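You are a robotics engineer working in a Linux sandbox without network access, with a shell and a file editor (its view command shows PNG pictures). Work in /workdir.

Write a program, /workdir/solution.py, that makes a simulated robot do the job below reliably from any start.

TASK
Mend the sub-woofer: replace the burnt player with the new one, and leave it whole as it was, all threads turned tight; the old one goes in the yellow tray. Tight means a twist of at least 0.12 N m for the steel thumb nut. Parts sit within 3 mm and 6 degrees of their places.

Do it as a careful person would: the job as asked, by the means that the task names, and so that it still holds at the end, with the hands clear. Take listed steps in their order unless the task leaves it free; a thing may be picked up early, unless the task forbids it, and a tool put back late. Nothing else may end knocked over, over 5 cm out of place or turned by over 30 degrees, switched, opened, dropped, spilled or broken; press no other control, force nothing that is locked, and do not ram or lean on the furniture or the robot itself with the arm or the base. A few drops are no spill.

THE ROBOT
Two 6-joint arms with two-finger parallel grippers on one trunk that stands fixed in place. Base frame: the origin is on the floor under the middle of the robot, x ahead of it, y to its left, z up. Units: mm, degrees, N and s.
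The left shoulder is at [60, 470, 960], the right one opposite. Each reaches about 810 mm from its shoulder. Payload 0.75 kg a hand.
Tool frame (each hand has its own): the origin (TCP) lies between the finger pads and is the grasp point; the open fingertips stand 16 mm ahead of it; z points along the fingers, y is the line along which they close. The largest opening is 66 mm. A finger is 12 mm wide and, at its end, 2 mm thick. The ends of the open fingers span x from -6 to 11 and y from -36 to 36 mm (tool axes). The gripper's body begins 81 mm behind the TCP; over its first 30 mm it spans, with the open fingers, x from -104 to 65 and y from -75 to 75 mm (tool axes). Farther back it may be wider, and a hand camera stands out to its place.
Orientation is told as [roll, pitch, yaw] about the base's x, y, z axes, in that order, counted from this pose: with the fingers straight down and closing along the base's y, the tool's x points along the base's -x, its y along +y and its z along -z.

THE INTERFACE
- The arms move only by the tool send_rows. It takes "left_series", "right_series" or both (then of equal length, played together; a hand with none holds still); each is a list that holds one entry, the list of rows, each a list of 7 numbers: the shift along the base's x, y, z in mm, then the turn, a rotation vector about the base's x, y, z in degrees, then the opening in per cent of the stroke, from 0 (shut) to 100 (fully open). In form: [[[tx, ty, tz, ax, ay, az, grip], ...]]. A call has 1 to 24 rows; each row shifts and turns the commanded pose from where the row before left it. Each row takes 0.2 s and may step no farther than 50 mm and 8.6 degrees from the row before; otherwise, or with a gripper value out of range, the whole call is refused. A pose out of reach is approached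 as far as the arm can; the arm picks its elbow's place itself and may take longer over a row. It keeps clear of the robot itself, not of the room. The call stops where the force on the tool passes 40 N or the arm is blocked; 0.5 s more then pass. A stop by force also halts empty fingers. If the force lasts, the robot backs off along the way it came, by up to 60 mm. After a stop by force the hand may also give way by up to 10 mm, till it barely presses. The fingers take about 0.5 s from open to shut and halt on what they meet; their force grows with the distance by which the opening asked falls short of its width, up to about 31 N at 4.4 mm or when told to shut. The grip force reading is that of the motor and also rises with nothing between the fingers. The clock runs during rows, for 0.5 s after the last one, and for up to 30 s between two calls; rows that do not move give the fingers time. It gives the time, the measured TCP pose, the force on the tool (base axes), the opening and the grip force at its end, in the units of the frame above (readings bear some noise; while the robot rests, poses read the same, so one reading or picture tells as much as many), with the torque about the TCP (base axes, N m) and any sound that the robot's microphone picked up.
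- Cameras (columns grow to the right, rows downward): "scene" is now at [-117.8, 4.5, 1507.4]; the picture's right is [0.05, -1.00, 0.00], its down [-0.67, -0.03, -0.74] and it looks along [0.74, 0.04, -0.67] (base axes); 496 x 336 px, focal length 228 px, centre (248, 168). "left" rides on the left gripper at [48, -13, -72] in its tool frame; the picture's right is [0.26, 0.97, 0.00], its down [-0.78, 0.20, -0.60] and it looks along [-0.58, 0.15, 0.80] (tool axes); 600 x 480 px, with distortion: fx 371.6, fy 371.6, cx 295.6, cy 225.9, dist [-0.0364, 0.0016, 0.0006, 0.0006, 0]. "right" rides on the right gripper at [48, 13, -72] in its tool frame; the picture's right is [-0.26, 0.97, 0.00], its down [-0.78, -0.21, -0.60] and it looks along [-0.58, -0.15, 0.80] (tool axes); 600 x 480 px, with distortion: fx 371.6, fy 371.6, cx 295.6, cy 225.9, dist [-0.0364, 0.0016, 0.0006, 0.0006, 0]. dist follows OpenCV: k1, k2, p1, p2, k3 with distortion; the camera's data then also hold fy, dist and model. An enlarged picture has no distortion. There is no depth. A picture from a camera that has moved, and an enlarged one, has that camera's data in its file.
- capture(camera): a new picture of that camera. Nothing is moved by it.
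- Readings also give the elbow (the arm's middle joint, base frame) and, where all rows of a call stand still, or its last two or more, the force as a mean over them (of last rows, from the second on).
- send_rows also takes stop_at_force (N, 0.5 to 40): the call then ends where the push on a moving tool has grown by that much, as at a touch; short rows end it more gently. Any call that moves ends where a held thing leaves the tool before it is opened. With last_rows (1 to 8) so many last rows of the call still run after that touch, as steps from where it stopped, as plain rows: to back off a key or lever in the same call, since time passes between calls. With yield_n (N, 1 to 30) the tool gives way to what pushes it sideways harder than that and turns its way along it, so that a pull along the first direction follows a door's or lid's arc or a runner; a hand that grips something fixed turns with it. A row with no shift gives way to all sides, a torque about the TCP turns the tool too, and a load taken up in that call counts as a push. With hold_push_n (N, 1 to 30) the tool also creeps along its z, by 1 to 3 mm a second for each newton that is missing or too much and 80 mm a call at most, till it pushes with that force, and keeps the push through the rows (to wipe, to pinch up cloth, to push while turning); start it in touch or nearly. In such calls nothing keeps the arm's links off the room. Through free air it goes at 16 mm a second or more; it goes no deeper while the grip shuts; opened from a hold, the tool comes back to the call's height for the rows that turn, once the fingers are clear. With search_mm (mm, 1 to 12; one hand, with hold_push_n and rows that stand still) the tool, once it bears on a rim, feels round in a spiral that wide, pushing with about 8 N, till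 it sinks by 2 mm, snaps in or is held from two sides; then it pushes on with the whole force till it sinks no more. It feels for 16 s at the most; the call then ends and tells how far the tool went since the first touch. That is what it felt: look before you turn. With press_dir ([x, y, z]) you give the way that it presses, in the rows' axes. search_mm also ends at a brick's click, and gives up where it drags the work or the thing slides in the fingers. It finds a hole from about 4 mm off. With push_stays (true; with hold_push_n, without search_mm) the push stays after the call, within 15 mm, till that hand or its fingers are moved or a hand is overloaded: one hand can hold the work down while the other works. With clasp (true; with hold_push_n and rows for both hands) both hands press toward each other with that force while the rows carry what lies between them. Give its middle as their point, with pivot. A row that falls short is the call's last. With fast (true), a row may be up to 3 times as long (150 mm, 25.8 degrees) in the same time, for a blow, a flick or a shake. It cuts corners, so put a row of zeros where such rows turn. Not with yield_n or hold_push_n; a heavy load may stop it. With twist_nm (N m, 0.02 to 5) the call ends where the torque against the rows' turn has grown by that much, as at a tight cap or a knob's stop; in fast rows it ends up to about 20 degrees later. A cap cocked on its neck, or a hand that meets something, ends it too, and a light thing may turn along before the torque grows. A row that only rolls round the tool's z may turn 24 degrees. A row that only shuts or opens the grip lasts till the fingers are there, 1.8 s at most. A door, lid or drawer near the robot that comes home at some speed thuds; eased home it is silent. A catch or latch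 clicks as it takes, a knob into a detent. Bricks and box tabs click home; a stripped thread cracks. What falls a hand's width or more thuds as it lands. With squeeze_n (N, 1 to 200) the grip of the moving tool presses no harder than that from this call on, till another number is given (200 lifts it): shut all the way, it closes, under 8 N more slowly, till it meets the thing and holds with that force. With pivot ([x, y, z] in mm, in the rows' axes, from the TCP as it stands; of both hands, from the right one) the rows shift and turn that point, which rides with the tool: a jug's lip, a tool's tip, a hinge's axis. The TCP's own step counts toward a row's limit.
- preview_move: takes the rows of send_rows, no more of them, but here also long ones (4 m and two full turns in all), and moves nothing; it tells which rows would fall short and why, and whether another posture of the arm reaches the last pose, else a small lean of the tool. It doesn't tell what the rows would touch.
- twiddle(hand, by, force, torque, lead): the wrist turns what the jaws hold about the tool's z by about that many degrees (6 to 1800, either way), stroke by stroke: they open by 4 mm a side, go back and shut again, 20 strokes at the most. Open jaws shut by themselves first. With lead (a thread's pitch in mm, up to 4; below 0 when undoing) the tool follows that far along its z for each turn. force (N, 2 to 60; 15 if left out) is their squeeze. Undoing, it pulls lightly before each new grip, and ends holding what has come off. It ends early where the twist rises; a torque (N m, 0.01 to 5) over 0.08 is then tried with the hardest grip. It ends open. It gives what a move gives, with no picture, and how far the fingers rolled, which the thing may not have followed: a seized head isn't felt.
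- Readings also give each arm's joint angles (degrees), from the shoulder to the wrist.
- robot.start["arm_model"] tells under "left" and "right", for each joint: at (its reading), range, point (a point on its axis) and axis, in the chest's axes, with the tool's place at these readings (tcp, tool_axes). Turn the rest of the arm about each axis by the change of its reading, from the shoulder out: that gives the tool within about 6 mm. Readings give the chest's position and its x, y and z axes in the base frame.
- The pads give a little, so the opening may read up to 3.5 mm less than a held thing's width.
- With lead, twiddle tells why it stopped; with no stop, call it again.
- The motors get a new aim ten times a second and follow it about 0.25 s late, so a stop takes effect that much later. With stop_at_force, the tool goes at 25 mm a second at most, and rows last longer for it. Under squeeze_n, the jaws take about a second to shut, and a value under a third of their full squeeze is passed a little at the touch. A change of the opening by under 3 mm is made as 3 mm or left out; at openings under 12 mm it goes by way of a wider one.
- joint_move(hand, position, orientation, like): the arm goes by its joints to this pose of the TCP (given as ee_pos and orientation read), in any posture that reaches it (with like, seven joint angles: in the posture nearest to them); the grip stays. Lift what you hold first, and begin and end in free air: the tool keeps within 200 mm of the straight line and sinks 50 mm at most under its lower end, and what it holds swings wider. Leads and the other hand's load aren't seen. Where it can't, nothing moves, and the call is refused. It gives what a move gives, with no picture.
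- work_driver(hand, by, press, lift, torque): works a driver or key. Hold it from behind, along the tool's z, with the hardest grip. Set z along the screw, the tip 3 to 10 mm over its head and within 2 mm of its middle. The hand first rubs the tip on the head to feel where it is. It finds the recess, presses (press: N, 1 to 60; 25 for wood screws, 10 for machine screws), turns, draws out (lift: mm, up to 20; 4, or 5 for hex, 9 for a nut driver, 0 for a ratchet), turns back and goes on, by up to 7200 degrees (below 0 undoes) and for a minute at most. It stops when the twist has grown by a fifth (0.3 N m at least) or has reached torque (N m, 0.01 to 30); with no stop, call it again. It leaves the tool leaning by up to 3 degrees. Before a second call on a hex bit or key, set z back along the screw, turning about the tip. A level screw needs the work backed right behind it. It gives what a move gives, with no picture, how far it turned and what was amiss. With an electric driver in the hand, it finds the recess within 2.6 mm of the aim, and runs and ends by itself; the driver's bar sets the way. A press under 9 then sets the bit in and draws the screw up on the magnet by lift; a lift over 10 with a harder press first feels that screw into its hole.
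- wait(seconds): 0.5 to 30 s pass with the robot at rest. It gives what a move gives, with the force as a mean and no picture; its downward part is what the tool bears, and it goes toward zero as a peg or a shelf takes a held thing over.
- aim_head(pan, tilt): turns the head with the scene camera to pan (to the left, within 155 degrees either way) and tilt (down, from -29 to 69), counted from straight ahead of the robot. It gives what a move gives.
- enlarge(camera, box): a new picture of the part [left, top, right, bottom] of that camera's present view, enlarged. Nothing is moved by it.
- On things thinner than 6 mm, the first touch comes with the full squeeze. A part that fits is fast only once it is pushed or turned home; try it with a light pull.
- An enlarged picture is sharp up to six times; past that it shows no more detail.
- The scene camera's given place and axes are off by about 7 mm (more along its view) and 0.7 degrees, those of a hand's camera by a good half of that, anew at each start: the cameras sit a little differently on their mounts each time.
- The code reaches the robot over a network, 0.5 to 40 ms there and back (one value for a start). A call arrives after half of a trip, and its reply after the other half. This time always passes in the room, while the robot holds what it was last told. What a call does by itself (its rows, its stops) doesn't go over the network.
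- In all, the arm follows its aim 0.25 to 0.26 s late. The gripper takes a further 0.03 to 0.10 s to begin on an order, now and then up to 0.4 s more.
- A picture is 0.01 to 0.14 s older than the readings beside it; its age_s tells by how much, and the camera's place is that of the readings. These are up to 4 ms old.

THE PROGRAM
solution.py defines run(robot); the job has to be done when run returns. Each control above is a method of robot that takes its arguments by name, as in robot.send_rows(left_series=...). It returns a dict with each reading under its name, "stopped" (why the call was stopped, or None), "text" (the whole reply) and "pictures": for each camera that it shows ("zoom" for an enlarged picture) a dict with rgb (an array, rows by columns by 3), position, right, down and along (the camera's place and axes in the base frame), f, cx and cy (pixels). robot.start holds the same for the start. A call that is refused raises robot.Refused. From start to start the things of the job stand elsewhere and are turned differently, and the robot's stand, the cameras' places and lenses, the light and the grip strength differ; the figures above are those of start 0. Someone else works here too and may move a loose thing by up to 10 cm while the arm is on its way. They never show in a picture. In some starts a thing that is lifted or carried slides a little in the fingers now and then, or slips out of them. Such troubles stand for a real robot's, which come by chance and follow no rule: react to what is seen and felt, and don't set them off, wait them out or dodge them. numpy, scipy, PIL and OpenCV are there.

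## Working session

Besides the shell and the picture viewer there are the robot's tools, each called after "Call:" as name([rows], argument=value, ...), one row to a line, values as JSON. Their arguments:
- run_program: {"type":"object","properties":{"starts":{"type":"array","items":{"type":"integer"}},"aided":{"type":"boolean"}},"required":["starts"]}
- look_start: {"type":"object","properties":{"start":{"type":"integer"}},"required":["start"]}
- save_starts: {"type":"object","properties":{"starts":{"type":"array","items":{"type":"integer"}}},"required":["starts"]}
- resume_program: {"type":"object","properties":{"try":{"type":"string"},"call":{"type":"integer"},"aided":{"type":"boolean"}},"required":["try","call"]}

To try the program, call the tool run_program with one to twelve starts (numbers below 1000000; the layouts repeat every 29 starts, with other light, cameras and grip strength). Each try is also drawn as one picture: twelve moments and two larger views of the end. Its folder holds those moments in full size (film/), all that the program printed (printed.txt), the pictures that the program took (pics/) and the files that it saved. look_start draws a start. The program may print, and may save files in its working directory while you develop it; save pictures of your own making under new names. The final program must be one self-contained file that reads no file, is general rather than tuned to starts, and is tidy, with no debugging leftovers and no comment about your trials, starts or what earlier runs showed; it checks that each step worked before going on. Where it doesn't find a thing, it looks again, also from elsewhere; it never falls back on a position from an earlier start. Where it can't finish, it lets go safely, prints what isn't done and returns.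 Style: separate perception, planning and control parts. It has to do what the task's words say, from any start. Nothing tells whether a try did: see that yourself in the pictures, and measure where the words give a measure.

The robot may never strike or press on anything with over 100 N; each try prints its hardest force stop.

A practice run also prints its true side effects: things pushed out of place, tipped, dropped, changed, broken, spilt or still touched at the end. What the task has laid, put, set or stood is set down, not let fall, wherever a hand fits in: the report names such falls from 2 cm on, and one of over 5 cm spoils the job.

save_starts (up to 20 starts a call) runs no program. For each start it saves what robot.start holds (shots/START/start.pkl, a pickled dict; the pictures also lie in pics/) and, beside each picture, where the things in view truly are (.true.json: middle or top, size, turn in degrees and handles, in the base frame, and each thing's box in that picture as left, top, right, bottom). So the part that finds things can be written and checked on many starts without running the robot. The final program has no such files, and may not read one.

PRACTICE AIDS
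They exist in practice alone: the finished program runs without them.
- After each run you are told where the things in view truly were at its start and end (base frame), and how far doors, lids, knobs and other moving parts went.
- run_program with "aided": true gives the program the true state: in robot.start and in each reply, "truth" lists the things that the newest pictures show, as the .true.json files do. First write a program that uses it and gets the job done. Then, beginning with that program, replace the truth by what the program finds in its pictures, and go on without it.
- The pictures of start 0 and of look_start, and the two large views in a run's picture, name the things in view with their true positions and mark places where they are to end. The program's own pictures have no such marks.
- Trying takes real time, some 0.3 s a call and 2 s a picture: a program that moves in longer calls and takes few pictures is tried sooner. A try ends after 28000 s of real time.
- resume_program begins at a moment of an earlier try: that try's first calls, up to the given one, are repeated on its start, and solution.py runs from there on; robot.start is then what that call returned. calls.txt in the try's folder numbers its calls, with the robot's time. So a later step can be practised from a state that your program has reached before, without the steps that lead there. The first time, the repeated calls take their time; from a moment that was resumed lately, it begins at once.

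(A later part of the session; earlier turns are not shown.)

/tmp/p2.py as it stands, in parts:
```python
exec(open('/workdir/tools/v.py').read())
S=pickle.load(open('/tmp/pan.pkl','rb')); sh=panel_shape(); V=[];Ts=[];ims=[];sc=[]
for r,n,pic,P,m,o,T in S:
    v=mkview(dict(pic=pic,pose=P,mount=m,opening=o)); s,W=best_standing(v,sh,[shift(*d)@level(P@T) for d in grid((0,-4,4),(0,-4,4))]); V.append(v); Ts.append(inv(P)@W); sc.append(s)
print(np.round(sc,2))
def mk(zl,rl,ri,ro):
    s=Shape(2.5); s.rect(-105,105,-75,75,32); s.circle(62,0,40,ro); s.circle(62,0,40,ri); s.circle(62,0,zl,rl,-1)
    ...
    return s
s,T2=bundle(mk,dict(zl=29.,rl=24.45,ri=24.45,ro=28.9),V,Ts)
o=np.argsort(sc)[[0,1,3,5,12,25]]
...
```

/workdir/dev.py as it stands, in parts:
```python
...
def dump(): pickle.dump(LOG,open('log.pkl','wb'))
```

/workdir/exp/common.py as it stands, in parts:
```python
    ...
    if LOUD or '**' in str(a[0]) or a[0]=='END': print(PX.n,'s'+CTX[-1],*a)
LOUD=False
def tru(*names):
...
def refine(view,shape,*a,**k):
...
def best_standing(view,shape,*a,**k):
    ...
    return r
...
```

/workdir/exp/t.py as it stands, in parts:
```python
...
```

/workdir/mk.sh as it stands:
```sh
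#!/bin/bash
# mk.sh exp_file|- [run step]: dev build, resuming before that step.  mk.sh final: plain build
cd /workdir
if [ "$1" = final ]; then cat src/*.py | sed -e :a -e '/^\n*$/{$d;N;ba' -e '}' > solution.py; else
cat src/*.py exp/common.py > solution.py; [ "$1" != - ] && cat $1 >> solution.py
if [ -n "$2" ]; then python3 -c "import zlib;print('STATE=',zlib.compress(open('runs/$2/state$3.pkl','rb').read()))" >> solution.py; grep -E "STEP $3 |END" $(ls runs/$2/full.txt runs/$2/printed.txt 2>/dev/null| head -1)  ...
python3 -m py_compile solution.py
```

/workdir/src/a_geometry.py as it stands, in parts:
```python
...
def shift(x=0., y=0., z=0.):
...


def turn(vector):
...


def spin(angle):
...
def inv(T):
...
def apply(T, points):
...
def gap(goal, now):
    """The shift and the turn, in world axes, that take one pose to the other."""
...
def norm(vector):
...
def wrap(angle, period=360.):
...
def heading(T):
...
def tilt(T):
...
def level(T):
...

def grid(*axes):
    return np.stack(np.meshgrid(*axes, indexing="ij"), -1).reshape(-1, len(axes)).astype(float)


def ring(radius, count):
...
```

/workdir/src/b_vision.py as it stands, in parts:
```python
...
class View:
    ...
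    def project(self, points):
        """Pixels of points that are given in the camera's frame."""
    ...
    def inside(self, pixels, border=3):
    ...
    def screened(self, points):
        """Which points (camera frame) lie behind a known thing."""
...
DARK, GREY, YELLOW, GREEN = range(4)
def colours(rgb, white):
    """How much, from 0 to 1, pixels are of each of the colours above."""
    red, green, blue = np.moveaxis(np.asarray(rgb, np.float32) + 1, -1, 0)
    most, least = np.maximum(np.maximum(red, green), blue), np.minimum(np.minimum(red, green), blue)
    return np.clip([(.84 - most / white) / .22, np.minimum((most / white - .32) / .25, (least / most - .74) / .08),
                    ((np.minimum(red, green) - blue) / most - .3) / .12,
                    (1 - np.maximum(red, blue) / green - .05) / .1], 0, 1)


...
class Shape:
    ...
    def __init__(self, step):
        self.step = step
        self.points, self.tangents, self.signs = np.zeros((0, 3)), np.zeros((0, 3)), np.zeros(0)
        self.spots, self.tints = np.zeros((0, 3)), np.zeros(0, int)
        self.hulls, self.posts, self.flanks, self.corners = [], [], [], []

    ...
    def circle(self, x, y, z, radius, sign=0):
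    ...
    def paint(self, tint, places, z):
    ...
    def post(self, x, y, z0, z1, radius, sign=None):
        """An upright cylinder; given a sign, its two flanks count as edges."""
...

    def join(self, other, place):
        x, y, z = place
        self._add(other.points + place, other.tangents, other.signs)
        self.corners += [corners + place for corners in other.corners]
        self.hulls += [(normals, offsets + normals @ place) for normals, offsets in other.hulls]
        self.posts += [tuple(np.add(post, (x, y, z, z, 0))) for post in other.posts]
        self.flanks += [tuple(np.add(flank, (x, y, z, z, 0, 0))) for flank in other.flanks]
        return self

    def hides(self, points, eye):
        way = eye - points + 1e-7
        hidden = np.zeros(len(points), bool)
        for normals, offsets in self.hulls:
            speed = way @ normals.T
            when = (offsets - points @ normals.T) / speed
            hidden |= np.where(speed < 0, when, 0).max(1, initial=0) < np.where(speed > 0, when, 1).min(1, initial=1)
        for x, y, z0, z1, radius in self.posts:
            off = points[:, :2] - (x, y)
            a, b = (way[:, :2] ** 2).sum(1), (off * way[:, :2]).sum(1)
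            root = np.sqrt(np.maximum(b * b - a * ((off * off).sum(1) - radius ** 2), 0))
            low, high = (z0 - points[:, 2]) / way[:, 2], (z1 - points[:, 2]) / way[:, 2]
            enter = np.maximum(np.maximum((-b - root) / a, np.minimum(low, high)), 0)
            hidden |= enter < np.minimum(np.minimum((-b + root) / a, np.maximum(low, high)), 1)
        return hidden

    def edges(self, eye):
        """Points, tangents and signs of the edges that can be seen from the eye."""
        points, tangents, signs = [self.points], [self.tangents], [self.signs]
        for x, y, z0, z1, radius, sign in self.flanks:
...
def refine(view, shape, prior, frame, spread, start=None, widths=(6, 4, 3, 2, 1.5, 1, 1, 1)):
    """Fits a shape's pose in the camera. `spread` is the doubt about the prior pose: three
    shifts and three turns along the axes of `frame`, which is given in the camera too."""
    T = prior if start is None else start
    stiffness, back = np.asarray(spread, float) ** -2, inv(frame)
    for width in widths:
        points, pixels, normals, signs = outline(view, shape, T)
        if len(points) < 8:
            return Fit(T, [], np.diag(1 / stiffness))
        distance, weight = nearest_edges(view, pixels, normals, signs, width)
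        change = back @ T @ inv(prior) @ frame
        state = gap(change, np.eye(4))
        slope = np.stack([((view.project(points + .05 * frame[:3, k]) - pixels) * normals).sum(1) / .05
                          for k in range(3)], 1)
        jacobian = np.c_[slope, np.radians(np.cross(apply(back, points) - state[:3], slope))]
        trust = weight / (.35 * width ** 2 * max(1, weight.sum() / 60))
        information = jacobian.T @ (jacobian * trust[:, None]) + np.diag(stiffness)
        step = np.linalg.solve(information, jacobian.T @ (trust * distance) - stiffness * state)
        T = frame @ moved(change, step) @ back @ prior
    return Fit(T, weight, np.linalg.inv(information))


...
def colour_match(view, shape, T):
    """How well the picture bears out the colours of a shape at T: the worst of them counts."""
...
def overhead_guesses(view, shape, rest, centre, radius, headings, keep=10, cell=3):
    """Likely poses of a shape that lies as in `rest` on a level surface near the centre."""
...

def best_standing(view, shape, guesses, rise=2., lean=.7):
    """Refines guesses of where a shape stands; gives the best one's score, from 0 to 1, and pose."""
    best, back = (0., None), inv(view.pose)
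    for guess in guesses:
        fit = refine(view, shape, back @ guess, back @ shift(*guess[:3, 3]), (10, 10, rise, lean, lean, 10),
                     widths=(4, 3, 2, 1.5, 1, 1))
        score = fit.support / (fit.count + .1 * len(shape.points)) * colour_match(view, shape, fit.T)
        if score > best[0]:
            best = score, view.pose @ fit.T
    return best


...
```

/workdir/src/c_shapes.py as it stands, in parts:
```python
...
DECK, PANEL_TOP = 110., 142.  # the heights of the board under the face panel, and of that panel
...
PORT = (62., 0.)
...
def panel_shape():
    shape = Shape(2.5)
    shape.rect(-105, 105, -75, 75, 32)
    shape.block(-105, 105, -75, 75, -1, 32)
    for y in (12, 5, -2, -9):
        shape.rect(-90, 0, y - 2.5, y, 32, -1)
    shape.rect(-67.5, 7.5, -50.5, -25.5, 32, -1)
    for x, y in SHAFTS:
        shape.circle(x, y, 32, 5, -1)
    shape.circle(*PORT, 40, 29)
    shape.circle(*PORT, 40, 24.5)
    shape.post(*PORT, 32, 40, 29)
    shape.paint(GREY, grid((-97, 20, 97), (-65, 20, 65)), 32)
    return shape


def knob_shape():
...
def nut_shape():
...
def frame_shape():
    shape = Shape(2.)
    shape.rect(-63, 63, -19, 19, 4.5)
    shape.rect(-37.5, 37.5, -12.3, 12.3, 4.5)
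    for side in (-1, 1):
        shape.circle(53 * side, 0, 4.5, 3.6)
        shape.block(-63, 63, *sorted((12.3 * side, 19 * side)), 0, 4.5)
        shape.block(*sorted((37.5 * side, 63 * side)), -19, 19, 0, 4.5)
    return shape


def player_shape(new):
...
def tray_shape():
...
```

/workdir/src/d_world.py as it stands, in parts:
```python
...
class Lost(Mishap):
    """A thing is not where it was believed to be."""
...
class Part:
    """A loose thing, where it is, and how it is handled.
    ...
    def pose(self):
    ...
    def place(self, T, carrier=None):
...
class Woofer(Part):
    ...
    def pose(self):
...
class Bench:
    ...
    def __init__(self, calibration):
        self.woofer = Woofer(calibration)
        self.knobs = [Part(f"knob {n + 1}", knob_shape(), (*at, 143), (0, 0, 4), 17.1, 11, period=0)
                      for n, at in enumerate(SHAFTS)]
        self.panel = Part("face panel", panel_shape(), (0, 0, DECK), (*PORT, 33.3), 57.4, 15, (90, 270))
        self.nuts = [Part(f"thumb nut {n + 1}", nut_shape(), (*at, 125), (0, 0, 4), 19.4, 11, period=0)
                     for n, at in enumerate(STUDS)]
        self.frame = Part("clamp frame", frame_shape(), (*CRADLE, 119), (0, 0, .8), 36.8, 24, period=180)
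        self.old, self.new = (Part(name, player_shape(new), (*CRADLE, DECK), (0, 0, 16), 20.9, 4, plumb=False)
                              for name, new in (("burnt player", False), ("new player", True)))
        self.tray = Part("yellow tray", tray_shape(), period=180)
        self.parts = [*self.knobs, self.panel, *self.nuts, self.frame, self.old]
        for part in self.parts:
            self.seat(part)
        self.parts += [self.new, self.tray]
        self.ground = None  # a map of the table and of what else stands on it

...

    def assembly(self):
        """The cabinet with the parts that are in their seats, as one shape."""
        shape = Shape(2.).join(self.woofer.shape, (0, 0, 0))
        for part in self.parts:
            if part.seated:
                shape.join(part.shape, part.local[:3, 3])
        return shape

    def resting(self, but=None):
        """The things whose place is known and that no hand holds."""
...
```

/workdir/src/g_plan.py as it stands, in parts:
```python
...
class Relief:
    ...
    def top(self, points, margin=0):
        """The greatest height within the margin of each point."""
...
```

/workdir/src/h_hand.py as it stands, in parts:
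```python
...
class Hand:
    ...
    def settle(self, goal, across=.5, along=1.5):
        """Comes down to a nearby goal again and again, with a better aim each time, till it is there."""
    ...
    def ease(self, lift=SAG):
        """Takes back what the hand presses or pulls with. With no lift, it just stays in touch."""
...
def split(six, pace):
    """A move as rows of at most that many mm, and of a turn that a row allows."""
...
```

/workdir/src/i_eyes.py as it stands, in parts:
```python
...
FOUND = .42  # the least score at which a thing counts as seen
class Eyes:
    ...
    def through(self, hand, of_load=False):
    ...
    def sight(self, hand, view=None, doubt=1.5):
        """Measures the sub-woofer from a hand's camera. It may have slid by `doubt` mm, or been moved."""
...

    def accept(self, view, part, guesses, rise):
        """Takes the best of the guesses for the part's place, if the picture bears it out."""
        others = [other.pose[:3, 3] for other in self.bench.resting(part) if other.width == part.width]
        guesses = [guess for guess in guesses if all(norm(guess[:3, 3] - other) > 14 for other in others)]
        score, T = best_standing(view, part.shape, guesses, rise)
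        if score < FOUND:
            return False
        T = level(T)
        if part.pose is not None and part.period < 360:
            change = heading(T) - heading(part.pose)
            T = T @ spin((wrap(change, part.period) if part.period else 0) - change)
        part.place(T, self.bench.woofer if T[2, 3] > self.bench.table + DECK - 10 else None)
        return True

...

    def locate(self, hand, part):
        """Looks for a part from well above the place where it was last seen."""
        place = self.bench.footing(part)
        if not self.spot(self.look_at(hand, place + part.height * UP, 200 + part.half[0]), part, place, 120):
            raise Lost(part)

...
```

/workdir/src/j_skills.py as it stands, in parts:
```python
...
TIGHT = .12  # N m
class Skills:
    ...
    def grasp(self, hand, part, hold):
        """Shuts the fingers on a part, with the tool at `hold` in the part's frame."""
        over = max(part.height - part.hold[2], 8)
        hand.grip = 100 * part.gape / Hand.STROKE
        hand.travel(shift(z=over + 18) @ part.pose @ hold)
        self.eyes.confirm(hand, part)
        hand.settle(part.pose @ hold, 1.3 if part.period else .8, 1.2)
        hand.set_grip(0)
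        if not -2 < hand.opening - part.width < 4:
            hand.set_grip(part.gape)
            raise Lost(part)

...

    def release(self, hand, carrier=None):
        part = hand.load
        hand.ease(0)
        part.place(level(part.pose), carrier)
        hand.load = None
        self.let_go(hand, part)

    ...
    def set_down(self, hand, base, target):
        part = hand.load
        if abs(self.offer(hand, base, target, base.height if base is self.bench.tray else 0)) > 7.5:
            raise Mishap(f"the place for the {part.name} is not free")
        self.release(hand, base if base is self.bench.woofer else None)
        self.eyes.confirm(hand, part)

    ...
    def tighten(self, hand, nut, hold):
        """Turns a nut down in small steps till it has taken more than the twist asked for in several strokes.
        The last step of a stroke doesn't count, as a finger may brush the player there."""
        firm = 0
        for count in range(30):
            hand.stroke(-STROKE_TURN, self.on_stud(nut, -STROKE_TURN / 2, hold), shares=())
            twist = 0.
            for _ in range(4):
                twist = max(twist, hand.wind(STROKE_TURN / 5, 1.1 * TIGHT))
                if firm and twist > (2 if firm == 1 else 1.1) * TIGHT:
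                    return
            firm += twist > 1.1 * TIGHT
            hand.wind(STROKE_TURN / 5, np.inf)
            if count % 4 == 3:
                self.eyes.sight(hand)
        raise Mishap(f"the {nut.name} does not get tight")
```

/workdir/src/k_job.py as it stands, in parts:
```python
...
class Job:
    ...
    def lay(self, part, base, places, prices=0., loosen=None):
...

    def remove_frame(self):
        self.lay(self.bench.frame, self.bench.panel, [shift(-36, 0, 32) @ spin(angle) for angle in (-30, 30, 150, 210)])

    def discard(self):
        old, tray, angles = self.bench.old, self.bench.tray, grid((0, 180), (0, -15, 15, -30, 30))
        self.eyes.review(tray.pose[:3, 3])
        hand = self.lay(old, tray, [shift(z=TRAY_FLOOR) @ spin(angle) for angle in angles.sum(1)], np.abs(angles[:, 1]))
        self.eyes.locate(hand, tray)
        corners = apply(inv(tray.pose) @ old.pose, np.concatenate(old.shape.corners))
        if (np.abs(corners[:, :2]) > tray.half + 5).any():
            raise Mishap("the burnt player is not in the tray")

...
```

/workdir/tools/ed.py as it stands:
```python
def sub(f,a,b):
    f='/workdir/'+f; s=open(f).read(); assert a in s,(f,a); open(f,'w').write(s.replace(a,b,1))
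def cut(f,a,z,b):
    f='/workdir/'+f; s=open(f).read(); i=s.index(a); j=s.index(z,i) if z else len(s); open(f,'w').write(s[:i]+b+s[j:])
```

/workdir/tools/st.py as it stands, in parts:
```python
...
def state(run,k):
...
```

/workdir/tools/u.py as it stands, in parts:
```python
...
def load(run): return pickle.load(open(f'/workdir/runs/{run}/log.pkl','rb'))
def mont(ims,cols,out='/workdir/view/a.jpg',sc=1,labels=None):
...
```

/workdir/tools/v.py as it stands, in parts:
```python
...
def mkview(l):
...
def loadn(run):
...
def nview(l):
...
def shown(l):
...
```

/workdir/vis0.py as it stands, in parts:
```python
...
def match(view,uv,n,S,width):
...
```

View /workdir/view/a.jpg

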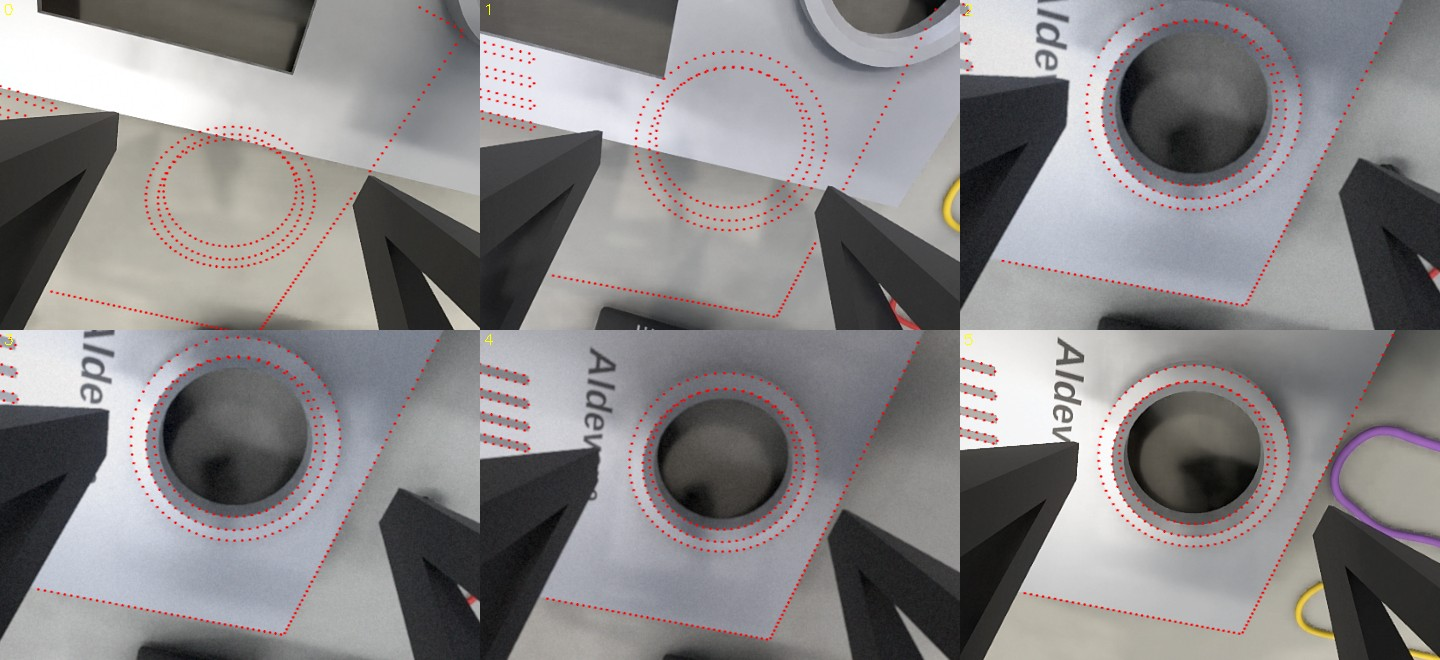

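```bash
cd /workdir && sed -i 's/dict(zl=29.,rl=24.45/dict(zl=30.,rl=21.3/' /tmp/p2.py && cat >> /tmp/p2.py <<'E'
for z,r in ((30,21.5),(31,21.3),(30.5,21.0)):
    sh=panel_shape(); sh.circle(62,0,z,r,-1)
    print(z,r,np.round(np.sort([best_standing(v,sh,[level(v.pose@T)])[0] for v,T in zip(V,Ts)])[[2,3,5,10,25,50]],2))
E
python3 /tmp/p2.py | tail -8
```

```text
 0.64 0.66 0.57 0.6  0.6  0.61 0.62 0.6  0.61 0.58 0.6 ]
zl=30.14(0.04) rl=21.45(0.02) ri=24.94(0.01) ro=29.01(0.01) [0.79 0.65 0.81 0.85 0.84 0.76 0.62 0.76 0.8  0.68 0.81 0.82 0.69 0.82
 0.85 0.85 0.83 0.88 0.65 0.07 0.87 0.81 0.71 0.06 0.82 0.86 0.86 0.83
 0.71 0.84 0.87 0.73 0.63 0.75 0.76 0.74 0.77 0.79 0.69 0.83 0.79 0.69
 0.85 0.85 0.83 0.83 0.84 0.84 0.86 0.86 0.7  0.81 0.78]
30 21.5 [0.47 0.48 0.5  0.55 0.59 0.64]
31 21.3 [0.47 0.48 0.5  0.55 0.59 0.64]
30.5 21.0 [0.47 0.48 0.5  0.55 0.59 0.64]
```

```bash
cd /workdir && cp -r src old/src_044 && cat > /tmp/e.py <<'E'
exec(open('tools/ed.py').read())
f='src/b_vision.py'
sub(f,"self.hulls, self.posts, self.flanks, self.corners = [], [], [], []","self.hulls, self.posts, self.flanks, self.corners, self.bores = [], [], [], [], []")
sub(f,'''    def join(self, other, place):''','''    def bore(self, x, y, z0, z1, radius):
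        """An upright round hollow in the solids that is open at the top."""
        self.bores.append((x, y, z0, z1, radius))

    def join(self, other, place):''')
sub(f,'''np.maximum(low, high)), 1)
        return hidden''','''np.maximum(low, high)), 1)
        for x, y, z0, z1, radius in self.bores:
            off = points[:, :2] - (x, y)
            ends = np.linalg.norm([off, off + way[:, :2] * (z1 - points[:, 2:]) / way[:, 2:]], axis=2)
            hidden &= (points[:, 2] < z0) | (ends.max(0) > radius)
        return hidden''')
f='src/c_shapes.py'
sub(f,'''    shape.circle(*PORT, 40, 24.5)
    shape.post(*PORT, 32, 40, 29)
''','''    shape.circle(*PORT, 40, 24.9)
    shape.circle(*PORT, 30.1, 21.5, -1)
    shape.post(*PORT, 32, 40, 29)
    shape.bore(*PORT, 30, 40, 24.9)
''')
E
python3 /tmp/e.py; cat > /tmp/p3.py <<'E'
exec(open('/workdir/tools/v.py').read())
S=pickle.load(open('/tmp/pan.pkl','rb')); sh=panel_shape(); sc=[]; bad=[0,0,0]; rng=np.random.default_rng(0)
for r,n,pic,P,m,o,T in S:
    v=mkview(dict(pic=pic,pose=P,mount=m,opening=o)); s,W=best_standing(v,sh,[shift(*d)@level(P@T) for d in grid((0,-4,4),(0,-4,4))]); sc.append(s)
    if s>.3:
        G=shift(*rng.uniform(-5,5,2),rng.uniform(-2,2))@level(W)@spin(rng.uniform(-2,2))
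        g=overhead_guesses(v,sh,np.eye(4),G[:3,3],10,heading(G)+np.arange(-8,9,4),3)
        for k,gs in enumerate((g+[G],g+[shift(*d)@G for d in [(0,0),*ring(4,4)]],g+[shift(*d)@G for d in grid((0,-4,4),(0,-4,4))])):
            s2,W2=best_standing(v,sh,gs); bad[k]+=norm(apply(W2,(62,0,35))-apply(W,(62,0,35)))>1.5
print(np.round(np.sort(sc),2)[[2,3,5,10,25,50]],bad)
E
python3 /tmp/p3.py
```

```text
[0.53 0.53 0.56 0.58 0.65 0.7 ] [27, 7, 2]
```

```bash
cd /workdir && cat > /tmp/p4.py <<'E'
exec(open('/workdir/tools/v.py').read())
sh=frame_shape(); sh.paint(GREY, np.r_[grid((-25,0,25),(-15.6,15.6)),grid((-56,-44,44,56),(-11,11))],4.5); out=[]
for r in sorted(glob.glob('runs/04[024]_*')):
    r=r[5:]
    ns={int(l.split()[0]):float(l.split()[5]) for l in open(f'runs/{r}/full.txt') if 'see clamp frame' in l}
    o=[]
    for l in loadn(r):
        if l['n'] in ns and l['fits']:
            o.append('%.2f/%.2f'%(ns[l['n']],colour_match(nview(l),sh,l['fits'][-1][1])))
    print(r,*o)
E
python3 /tmp/p4.py; sed -n 76,86p src/a_geometry.py
```

```text
040_start1
def heading(T):
    return float(np.degrees(np.arctan2(T[1, 0], T[0, 0])))


def tilt(T):
    return float(np.degrees(np.arccos(np.clip(T[2, 2], -1, 1))))


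def level(T):
    return shift(*T[:3, 3]) @ spin(heading(T))
Traceback (most recent call last):
  File "/tmp/p4.py", line 9, in <module>
    o.append('%.2f/%.2f'%(ns[l['n']],colour_match(nview(l),sh,l['fits'][-1][1])))
                                     ~~~~~~~~~~~~^^^^^^^^^^^^^^^^^^^^^^^^^^^^^^
  File "<string>", line 401, in colour_match
  File "<string>", line 144, in screened
  File "<string>", line 276, in hides
AttributeError: 'Shape' object has no attribute 'bores'. Did you mean: 'bore'?
```

```bash
cd /workdir && echo "Shape.bores=[]" >> tools/v.py && sed -i 's/^LOUD=False/LOUD=False; Shape.bores=[]/' exp/common.py && python3 /tmp/p4.py
```

```text
040_start1
040_start13 0.71/1.00 0.69/1.00 0.72/1.00 0.66/0.90
040_start14 0.72/1.00 0.74/1.00 0.73/1.00 0.66/0.91
042_start0 0.73/1.00 0.75/1.00 0.72/1.00 0.65/0.86
042_start1 0.74/1.00 0.73/1.00 0.74/1.00 0.65/1.00
042_start10 0.74/1.00 0.77/1.00 0.74/1.00 0.60/1.00
042_start12 0.72/1.00 0.74/1.00 0.72/1.00 0.60/0.93
042_start18 0.75/1.00 0.79/1.00 0.75/1.00 0.67/0.93
042_start2 0.69/1.00 0.73/1.00 0.70/1.00 0.55/1.00
042_start24 0.68/1.00 0.75/1.00 0.70/1.00 0.64/0.86
042_start6 0.74/1.00 0.78/1.00 0.75/1.00 0.67/0.89
044_start12 0.71/1.00 0.72/1.00 0.73/1.00 0.41/0.76 0.39/0.49 0.48/0.00
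044_start16 0.70/1.00 0.70/1.00 0.69/1.00 0.58/0.87
044_start2 0.72/1.00 0.67/1.00 0.71/1.00 0.63/0.91
044_start21 0.69/1.00
044_start25 0.73/1.00 0.73/1.00 0.76/1.00 0.62/1.00
044_start4 0.69/1.00 0.70/1.00 0.71/1.00 0.65/0.87
044_start7 0.72/1.00 0.75/1.00 0.71/1.00 0.76/1.00 0.71/1.00 0.71/1.00 0.64/0.81
044_start8 0.72/1.00 0.74/1.00 0.69/1.00 0.60/0.78
```

```bash
cd /workdir && cat > /tmp/e.py <<'E'
exec(open('tools/ed.py').read())
f='src/c_shapes.py'
sub(f,'''-19, 19, 0, 4.5)
    return shape''','''-19, 19, 0, 4.5)
    shape.paint(GREY, grid((-56, -44, 44, 56), (-11, 11)), 4.5)
    return shape''')
f='src/a_geometry.py'
sub(f,'''def grid(*axes):''','''def slope(T):
    """What a pose has beyond its place and heading; a slight tilt counts as none."""
    return inv(level(T)) @ T if tilt(T) > 3 else np.eye(4)


def grid(*axes):''')
f='src/b_vision.py'
sub(f,"        slope = np.stack([(","        rates = np.stack([(")
sub(f,"np.c_[slope, np.radians(np.cross(apply(back, points) - state[:3], slope))]","np.c_[rates, np.radians(np.cross(apply(back, points) - state[:3], rates))]")
f='src/i_eyes.py'
cut(f,"    def accept(self","    def locate(self",'''    def accept(self, view, part, guesses, rise, lean=.7):
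        """Takes the best of the guesses for the part's place, if the picture bears it out."""
        view = copy(view)
        for other in self.bench.resting(part):
            if other.width == part.width:
                guesses = [guess for guess in guesses if norm(gap(guess, other.pose)[:3]) > 14]
            if part is self.bench.tray and other is self.bench.old:
                view.screens = view.screens + [(other.shape, inv(view.pose) @ other.pose)]
        score, T = best_standing(view, part.shape, guesses, rise, lean)
        if score < FOUND:
            return False
        T = level(T) @ slope(T) if max(map(tilt, guesses)) > 1 else level(T)
        if part.pose is not None and part.period < 360:
            change = heading(T) - heading(part.pose)
            T = T @ spin((wrap(change, part.period) if part.period else 0) - change)
        part.place(T, self.bench.woofer if T[2, 3] > self.bench.table + DECK - 10 else None)
        return True

    def spot(self, view, part, centre, radius):
        """Looks for a part that stands within the radius of the centre and at its level, or that slopes as before."""
        headings = np.arange(0, part.period, 5) if part.period else [0]
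        guesses = overhead_guesses(view, part.shape, np.eye(4), centre, radius, headings)
        if part.pose is not None:
            guesses.append(level(pose(part.pose[:3, :3], np.r_[part.pose[:2, 3], centre[2]])))
            if tilt(part.pose) > 3:
                guesses += guesses_near(view, part.shape, part.pose)
        return self.accept(view, part, guesses, .3)

    def confirm(self, hand, part):
        """Measures a thing from close by, where it is believed to be."""
        view = self.through(hand)
        if self.bench.woofer in (part, part.carrier):
            self.sight(hand, view)
        if not (part is self.bench.woofer or part.seated or self.accept(view, part, guesses_near(view, part.shape, part.pose), 2)):
            raise Lost(part)

''')
f='src/b_vision.py'
sub(f,'''def best_standing(''','''def guesses_near(view, shape, T):
    """Likely poses of a shape that lies within a centimetre of T."""
    return (overhead_guesses(view, shape, slope(T), T[:3, 3], 10, heading(T) + np.arange(-8, 9, 4), 3)
            + [shift(*aside) @ level(T) @ slope(T) for aside in grid((0, -4, 4), (0, -4, 4))])


def best_standing(''')
f='src/j_skills.py'
sub(f,"hand.settle(part.pose @ hold, 1.3","hand.settle(part.pose @ shift(z=-self.bench.room_under(part)) @ hold, 1.3")
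sub(f,'''    def release(self, hand, carrier=None):
        part = hand.load
        hand.ease(0)
        part.place(level(part.pose), carrier)''','''    def release(self, hand, carrier, sloping=np.eye(4)):
        part = hand.load
        hand.ease(0)
        part.place(level(part.pose) @ sloping, carrier)''')
sub(f,"self.release(hand, base if base is self.bench.woofer else None)","self.release(hand, base if base is self.bench.woofer else None, slope(target))")
f='src/d_world.py'
sub(f,'''    def assembly(self):''','''    def room_under(self, part):
        """How much deeper than usual the fingers can take the thin clamp frame, as it lies."""
        if part is not self.frame:
            return 0.
        return 4.5 if part.seated or tilt(part.pose) > 3 else 0.

    def assembly(self):''')
sub(f,'Part("face panel", panel_shape(), (0, 0, DECK), (*PORT, 33.3)','Part("face panel", panel_shape(), (0, 0, DECK), (*PORT, 32.3)')
f='src/k_job.py'
cut(f,"    def remove_frame(self):","    def discard(self):",'''    def remove_frame(self):
        """Lays the clamp frame on the face panel with one end on the port's ring, so that the fingers can reach under it."""
        propped = shift(-52, 0, 5.7) @ pose(turn((0, -5.15, 0)))
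        self.lay(self.bench.frame, self.bench.panel,
                 [shift(*PORT, PANEL_TOP - DECK) @ spin(aside) @ propped @ spin(angle) for aside, angle in grid((-22, 22), (0, 180))])

''')
f='src/j_skills.py'
sub(f,"if firm and twist > (2 if firm == 1 else 1.1) * TIGHT:","if firm > 1 and twist > (1.7 if firm == 2 else 1.1) * TIGHT:")
E
python3 /tmp/e.py; grep -n "slope" src/*.py | cut -c1-120; grep -n "STEP 8 \|STEP 11 \|STEP 5 " runs/044_start{12,16,21,7}/full.txt | cut -c1-60; grep -n "knob" runs/044_start16/full.txt | cut -c1-140
```

```text
src/a_geometry.py:88:def slope(T):
src/b_vision.py:350:    return (overhead_guesses(view, shape, slope(T), T[:3, 3], 10, heading(T) + np.arange(-8, 9, 4), 
src/b_vision.py:351:            + [shift(*aside) @ level(T) @ slope(T) for aside in grid((0, -4, 4), (0, -4, 4))])
src/e_model.py:116:        """How the seen box differs from the expected one, the slope of that, and its covariance."""
src/e_model.py:121:        residual, slope = error(state), np.zeros((6, len(state)))
src/e_model.py:125:            slope[:, k] = (residual - error(nudged)) / .01
src/e_model.py:126:        return residual, slope, slope @ self.covariance @ slope.T + fit.covariance + np.diag(self.NOI
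src/e_model.py:135:            residual, slope, covariance = self.innovation(*sighting, state)
src/e_model.py:136:            gain = self.covariance @ slope.T @ np.linalg.inv(covariance)
src/e_model.py:137:            state = self.state + gain @ (residual + slope @ (state - self.state))
src/i_eyes.py:162:        T = level(T) @ slope(T) if max(map(tilt, guesses)) > 1 else level(T)
src/i_eyes.py:170:        """Looks for a part that stands within the radius of the centre and at its level, or that slop
src/j_skills.py:160:        self.release(hand, base if base is self.bench.woofer else None, slope(target))
runs/044_start12/full.txt:48: 205  310 STEP 5 lift off the f
runs/044_start12/full.txt:75: 417  803 STEP 8 lift off the c
runs/044_start12/full.txt:105: 518  945 STEP 11 put back the
runs/044_start16/full.txt:39: 227  336 STEP 5 lift off the f
runs/044_start16/full.txt:65: 447  853 STEP 8 lift off the c
runs/044_start16/full.txt:94: 551 1000 STEP 11 put back the 
runs/044_start21/full.txt:35: 192  283 STEP 5 lift off the f
runs/044_start21/full.txt:60: 410  768 STEP 8 lift off the c
runs/044_start7/full.txt:36: 199  297 STEP 5 lift off the fa
runs/044_start7/full.txt:62: 423  799 STEP 8 lift off the cl
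runs/044_start7/full.txt:94: 534  954 STEP 11 put back the c
10:  86  140 STEP 2 pull off knob 1
19: 154  238   see knob 1 0.68 [-0.5 -0.   1.  -0. ]
20: 154  238 STEP 3 pull off knob 2
29: 191  284   see knob 2 0.71 [-0.3  0.5  0.8  0. ]
30: 191  284 STEP 4 pull off knob 3
38: 227  336   see knob 3 0.62 [-0.2 -0.3  1.1 -0. ]
```

```bash
cd /workdir && sed -i '121,137s/\bslope\b/rates/g' src/e_model.py && sed -n 10,19p runs/044_start16/full.txt | cut -c1-150; printf 'ATTEMPTS=3\nSTOP=12\nLOUD=True\nGRASP_PICS=True\n' > exp/t.py; ./mk.sh exp/t.py 044_start21 8
```

```text
  86  140 STEP 2 pull off knob 1
  91  150   load m0.49 n121 [ 0.2  0.1 -0.3 -0.3 -0.1  0. ] w 17.1
 100  159   pull (6, 34) False Fmin -18.6 w 17.1
 113  178   sink left 0.1 xy [-1.2 -1.4] F [-1.8 -2.4  6.4]
 121  187   ! None heard: pop
 124  190   pull (6, 36, 6) True Fmin -12.0 w 17.1
 139  213   pull (np.float64(4.968113776342989), 16, 3.5) True Fmin -5.0 w 17.1
 143  223   load m0.59 n123 [ 0.1 -0.  -0.1  0.1 -0.1 -0. ] w 17.1
 150  233   sink left -0.1 xy [-1.3  1. ] F [ 0.6 -0.5  9.4]
 154  238   see knob 1 0.68 [-0.5 -0.   1.  -0. ]
 410  768 STEP 8 lift off the clamp frame
```

Call:
resume_program(try="044_start21", call=410, aided=true)

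```text
start 21: the program ran to its end; ended at 982 s after 168 calls; force stops 0; side effects: sub cabinet was pushed out of place; picture: runs/045_start21/film.png
truly, at the start (base frame, mm): new player middle [482.0, -175.0, 756.0], turned -75.0 degrees; sub-woofer face panel middle [445.0, 0.0, 870.0], turned -90.0 degrees; black control knob middle [369.0, 38.0, 890.0], turned -90.0 degrees; black control knob middle [405.0, 38.0, 890.0], turned -90.0 degrees; black control knob middle [441.0, 38.0, 890.0], turned -90.0 degrees; burnt player middle [415.0, -38.0, 866.0], turned -90.0 degrees; yellow tray top [353.0, -197.0, 744.0], turned -102.0 degrees; small sub-woofer middle [445.0, 0.0, 817.0], turned -90.0 degrees; yellow tray middle [353.0, -197.0, 751.0], turned -102.0 degrees; sub-woofer leaflet middle [706.0, 97.0, 873.0], turned -96.0 degrees; rear right speaker middle [525.0, 375.0, 792.0], turned -90.0 degrees
truly, at the end (base frame, mm): new player middle [482.0, -175.0, 756.0], turned -75.0 degrees; clamp frame middle [363.0, 309.0, 780.0], turned -147.0 degrees; sub-woofer face panel middle [348.0, 292.0, 760.0], turned 11.0 degrees; black control knob middle [498.0, 233.0, 747.0], turned -77.0 degrees; black control knob middle [547.0, 231.0, 747.0], turned -109.0 degrees; black control knob middle [547.0, 186.0, 747.0], turned -109.0 degrees; burnt player middle [357.0, -199.0, 760.0], turned -13.0 degrees; yellow tray top [353.0, -197.0, 744.0], turned -102.0 degrees; yellow tray middle [353.0, -197.0, 751.0], turned -102.0 degrees; small sub-woofer middle [358.0, 79.0, 817.0], turned -78.0 degrees; yellow audio lead middle [333.0, 552.0, 742.0]; red audio lead middle [405.0, 565.0, 743.0]; front right speaker middle [525.0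, 470.0, 792.0], turned -90.0 degrees; rear right speaker middle [525.0, 375.0, 792.0], turned -90.0 degrees; test player middle [525.0, 583.0, 777.0], turned -90.0 degrees
448 s9   leg right stance [0. 0. 0.] lean 20 [ 357.8 -200.5] 77 True
457 s9   load m0.54 n251 [-0.3 -0.  -0.2  0.5 -0.6  0.2] w 20.9
467 s9   pull (5, 16, 3.5) True Fmin -5.5 w 20.9
468 s9   leg right stance [0. 0. 0.] lean 20 [ 357.8 -200.5] 77 True
471 s9   load m0.55 n249 [ 0.6  0.1 -0.5  0.1 -0.3 -0.1] w 20.9
482 s9   sink left 0.9 xy [-3.6 -2.6] F [-3.6 -2.8  8.1]
486 s9   see burnt player 0.54 [ 0.8  1.2 -1.7  0.7]
488 s9   see yellow tray 0.26 False
488 s9   ** MISHAP the yellow tray is not where it was expected ['attempt', 'discard', 'locate']
492 s9   see yellow tray 0.24 False
495 s9   see yellow tray 0.79 [ 0.1 -0.  -0.  -0.1]
497 s9   see yellow tray 0.79 [ 0. -0.  0. -0.]
499 s9   see new player 0.67 [ 0. -0. -0.  0.]
499 s9   leg right stance [0. 0. 0.] lean 0 [ 357.9 -200.5] 77 True
501 s9   see burnt player 0.67 [ 0.7  0.3 -3.  -0.4]
501 s9   leg right stance [0. 0. 0.] lean 0 [ 357.9 -200.5] 77 True
503 s9   see burnt player 0.57 [-0.8 -1.   4.6 -0. ]
509 s9   settle 6 [ 0.6 -0.9 -0.1] [ 0.8 -0.6 -0.2] slack 192
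512 s9   load m0.53 n245 [ 0.  -0.   0.2  1.3 -0.1  0.5] w 20.9
517 s9   pull (5, 16, 3.5) True Fmin -5.9 w 20.9
518 s9   leg right stance [0. 0. 0.] lean 0 [ 357.9 -200.5] 77 True
520 s9   load m0.53 n246 [-0.4 -0.   0.6 -0.1 -0.9 -0.2] w 20.9
529 s9   sink left 0.4 xy [0.3 1.6] F [0.2 0.8 8.6]
533 s9   see burnt player 0.62 [ 0.1 -2.4  1.5  0.2]
535 s9   see yellow tray 0.27 False
535 s9   ** MISHAP the yellow tray is not where it was expected ['attempt', 'discard', 'locate']
539 s9   see yellow tray 0.26 False
542 s9   see yellow tray 0.58 [-0.  -0.1  0.  -0. ]
544 s9   see yellow tray 0.56 [0. 0. 0. 0.]
546 s9   see new player 0.68 [-0.  0. -0. -0.]
546 s9   leg right stance [0. 0. 0.] lean 0 [ 357.9 -200.6] 77 True
548 s9   see burnt player 0.67 [ 1.2  2.5 -5.6 -0. ]
548 s9   leg right stance [0. 0. 0.] lean 0 [ 357.9 -200.6] 77 True
550 s9   see burnt player 0.57 [-1.2 -1.   4.3 -0.1]
554 s9   load m0.54 n249 [ 0.1  0.   0.2  1.  -0.1  0.1] w 20.9
560 s9   pull (5, 16, 3.5) True Fmin -5.3 w 20.9
561 s9   leg right stance [0. 0. 0.] lean 0 [ 357.9 -200.6] 77 True
563 s9   load m0.53 n250 [-0.3 -0.   0.5 -0.  -0.5 -0. ] w 20.9
572 s9   sink left 0.5 xy [-2.3 -0. ] F [-0.7 -0.8  8.2]
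576 s9   see burnt player 0.57 [-0.5  0.2 -0.5  0.3]
578 s9   see yellow tray 0.31 False
578 s9   ** MISHAP the yellow tray is not where it was expected ['attempt', 'discard', 'locate']
<run_path>.Lost: the yellow tray is not where it was expected
```

```bash
cd /workdir && head -12 runs/045_start21/full.txt | cut -c1-130; cat > /tmp/p5.py <<'E'
exec(open('/workdir/tools/v.py').read())
L=loadn('045_start21'); sh=tray_shape(); ims=[]
for l in L:
    if l['n'] in (488,578):
        v=nview(l); T=l['fits'][-1][1]; px=v.project(apply(T,sh.spots)); print(v.white,[v.rgb[int(y),int(x)].tolist() for x,y in px]); print(refine(v,sh,T,T,[.1]*6).merit)
        im=shown(l)
        for x,y in px: cv2.circle(im,(int(x),int(y)),2,(0,255,255),-1)
        ims.append(im)
ims=ims[:1]+[shown(l) for l in L if l['n']<446 and l['tag']!='9:scene'][-5:]
mont(ims,3,sc=.7)
E
python3 /tmp/p5.py
```

```text
 410    0 STEP 8 lift off the clamp frame
 417  778   load m0.62 n221 [-0.8 -0.3  0.4  0.6 -0.1  0.9] w 37.0
 431  792   pull (25, 16, 3.5) True Fmin -5.7 w 37.0
 435  801   load m0.81 n219 [-0.1  0.3  0.6 -0.2 -0.6  0.2] w 36.8
 436  801   see face panel 0.59 [-0.9 -0.3  0.7  0.2]
 440  806   sink left -0.3 xy [ 0.7 -0.3] F [-2.4  2.1 13.5]
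 444  810   see clamp frame 0.72 [-0.2 -0.3 -0.6  0.4]
 444  810 STEP 9 put the burnt player in the tray
 446  810   see yellow tray 0.79 [-0.1  0.1  0.2 -0. ]
 448  810   see new player 0.67 [-0.2  0.1  0.2 -0.1]
 448  810   leg right stance [0. 0. 0.] lean 20 [ 357.8 -200.5] 77 True
 457  827   load m0.54 n251 [-0.3 -0.  -0.2  0.5 -0.6  0.2] w 20.9
166.0 [[143, 130, 79], [148, 135, 87], [125, 114, 78], [157, 143, 87], [134, 122, 81], [160, 146, 90], [128, 116, 78], [144, 131, 79]]
0.7522898860837448
184.0 [[134, 120, 72], [165, 150, 96], [122, 111, 77], [179, 163, 100], [135, 122, 81], [175, 159, 99], [129, 116, 75], [161, 146, 89]]
0.7776559713592406
```

View /workdir/view/a.jpg

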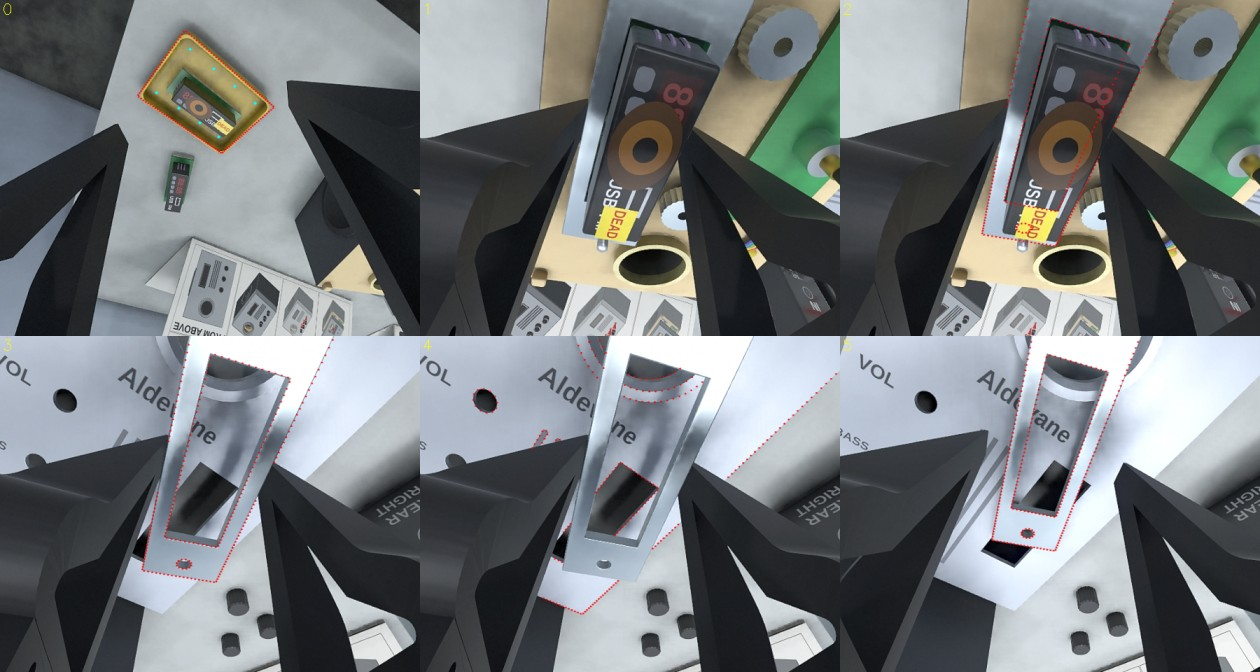

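```bash
cd /workdir && grep -n "white" src/*.py | cut -c1-150; cat > /tmp/p6.py <<'E'
exec(open('/workdir/tools/v.py').read())
import re
shp={'yellow':tray_shape(),'clamp':frame_shape(),'face':panel_shape(),'knob':knob_shape(),'thumb':nut_shape(),'new':player_shape(1),'burnt':player_shape(0)}; D=[]
for r in sorted(glob.glob('runs/03[8]_*')+glob.glob('runs/04[0245]_*')):
    r=r[5:]; ns={}
    for l in open(f'runs/{r}/full.txt'):
        m=re.match(r' *(\d+) +\d+ +see (\w+).* (\d\.\d\d) ',l)
        if m: ns[int(m.group(1))]=m.group(2)
    for l in loadn(r):
        if l['n'] in ns and l['fits']:
            k=ns[l['n']]; v=nview(l); T=l['fits'][-1][1]; sh=shp[k]; f=refine(v,sh,T,T,[.1]*6,widths=(1,1)); e=f.support/(f.count+.1*len(sh.points))
            if e>.45:
                P=apply(T,sh.spots); px=v.project(P); seen=v.inside(px)&~v.screened(P)&~sh.hides(sh.spots,inv(T)[:3,3])
                a=v.rgb.reshape(-1,3)[::7].astype(float); a=a[(a.max(1)<250)&(a.min(1)>60)&(a.min(1)>.7*a.max(1))]; cast=np.median(a/a.mean(1,keepdims=True),0)
                D.append((r,l['n'],k,e,v.white,cast,np.array([cv2.getRectSubPix(v.rgb,(3,3),tuple(map(float,p))).mean((0,1)) for p in px[seen]]),sh.tints[seen]))
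pickle.dump(D,open('/tmp/col.pkl','wb'))
E
python3 /tmp/p6.py; cat > /tmp/p7.py <<'E'
exec(open('/workdir/tools/v.py').read())
D=[d for d in pickle.load(open('/tmp/col.pkl','rb')) if len(d[7])]
print(np.percentile([d[5] for d in D],[0,5,50,95,100],0).round(2))
for bal in (0,1):
  for k in ('yellow','clamp','face','knob','thumb','new','burnt'):
    for t in range(4):
        o=[(colours(d[6]/(d[5] if bal else 1),d[4])[t,d[7]==t].mean(),d[0][:3]+d[0][9:],d[1],d[3]) for d in D if d[2]==k and (d[7]==t).any()]
        if o: o.sort(); print(bal,k,t,len(o),np.percentile([x[0] for x in o],[0,3,10,50]).round(2),'edge',np.percentile([x[3] for x in o],[0,3,50]).round(2),[x[1:3] for x in o[:2]])
E
python3 /tmp/p7.py
```

```text
src/b_vision.py:19:        self.white = float(np.percentile(self.rgb[::4, ::4].max(-1), 85))
src/b_vision.py:54:        view.gradients = gradients(np.clip(self.rgb, .42 * self.white, .6 * self.white), .8)
src/b_vision.py:74:def colours(rgb, white):
src/b_vision.py:78:    return np.clip([(.84 - most / white) / .22, np.minimum((most / white - .32) / .25, (least / most - .74) / .08),
src/b_vision.py:309:                     for pixel in pixels[seen]], view.white)
src/b_vision.py:330:    maps = np.r_[edge_maps(rgb, cell), colours(cv2.blur(rgb, (cell, cell))[::cell, ::cell], view.white)]
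[[0.92 0.97 0.85]
 [0.94 0.99 0.93]
 [0.99 1.01 1.  ]
 [1.07 1.02 1.05]
 [1.15 1.03 1.1 ]]
0 yellow 2 103 [0.23 0.25 0.31 0.87] edge [0.46 0.49 0.74] [('04521', 492), ('04421', 496)]
0 clamp 1 95 [0.   0.59 0.79 1.  ] edge [0.48 0.59 0.71] [('04412', 547), ('0385', 614)]
0 face 1 107 [0.75 0.8  0.85 1.  ] edge [0.47 0.59 0.7 ] [('0444', 964), ('0448', 1003)]
0 knob 0 221 [0.77 0.97 1.   1.  ] edge [0.54 0.58 0.74] [('04212', 1025), ('04224', 961)]
0 thumb 1 98 [0.8 0.9 1.  1. ] edge [0.6  0.65 0.74] [('0448', 334), ('0448', 412)]
0 new 0 178 [0.88 1.   1.   1.  ] edge [0.52 0.55 0.67] [('03810', 50), ('04210', 52)]
0 new 3 177 [0.5  0.83 1.   1.  ] edge [0.52 0.55 0.67] [('04013', 249), ('03817', 440)]
0 burnt 3 45 [0.91 0.99 1.   1.  ] edge [0.54 0.55 0.59] [('03812', 525), ('03814', 601)]
1 yellow 2 103 [0.19 0.2  0.26 0.81] edge [0.46 0.49 0.74] [('04521', 492), ('04521', 539)]
1 clamp 1 95 [0.   0.54 0.78 1.  ] edge [0.48 0.59 0.71] [('04412', 547), ('0444', 553)]
1 face 1 107 [0.77 0.79 0.84 1.  ] edge [0.47 0.59 0.7 ] [('0448', 1003), ('04014', 967)]
1 knob 0 221 [0.8 1.  1.  1. ] edge [0.54 0.58 0.74] [('04212', 1025), ('0383', 939)]
1 thumb 1 98 [0.   0.99 1.   1.  ] edge [0.6  0.65 0.74] [('0448', 412), ('0448', 652)]
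1 new 0 178 [0.88 1.   1.   1.  ] edge [0.52 0.55 0.67] [('03810', 50), ('04210', 52)]
1 new 3 177 [0.5  0.83 1.   1.  ] edge [0.52 0.55 0.67] [('04013', 249), ('03817', 440)]
1 burnt 3 45 [0.96 0.98 1.   1.  ] edge [0.54 0.55 0.59] [('03812', 525), ('04421', 596)]
```

```bash
cd /workdir && cat > /tmp/e.py <<'E'
exec(open('tools/ed.py').read())
sub('src/b_vision.py',"/ most - .3) / .12","/ most - .2) / .1")
cut('src/i_eyes.py',"        view = copy(view)\n","        score, T = best_standing(view, part.shape, guesses, rise, lean)",'''        others = [other.pose[:3, 3] for other in self.bench.resting(part) if other.width == part.width]
        guesses = [guess for guess in guesses if all(norm(guess[:3, 3] - other) > 14 for other in others)]
''')
E
python3 /tmp/e.py; python3 /tmp/p7.py | grep "0 yellow"; ./mk.sh exp/t.py 045_start21 9
```

```text
0 yellow 2 103 [0.75 0.77 0.88 1.  ] edge [0.46 0.49 0.74] [('04521', 495), ('04521', 497)]
 444  810 STEP 9 put the burnt player in the tray
```

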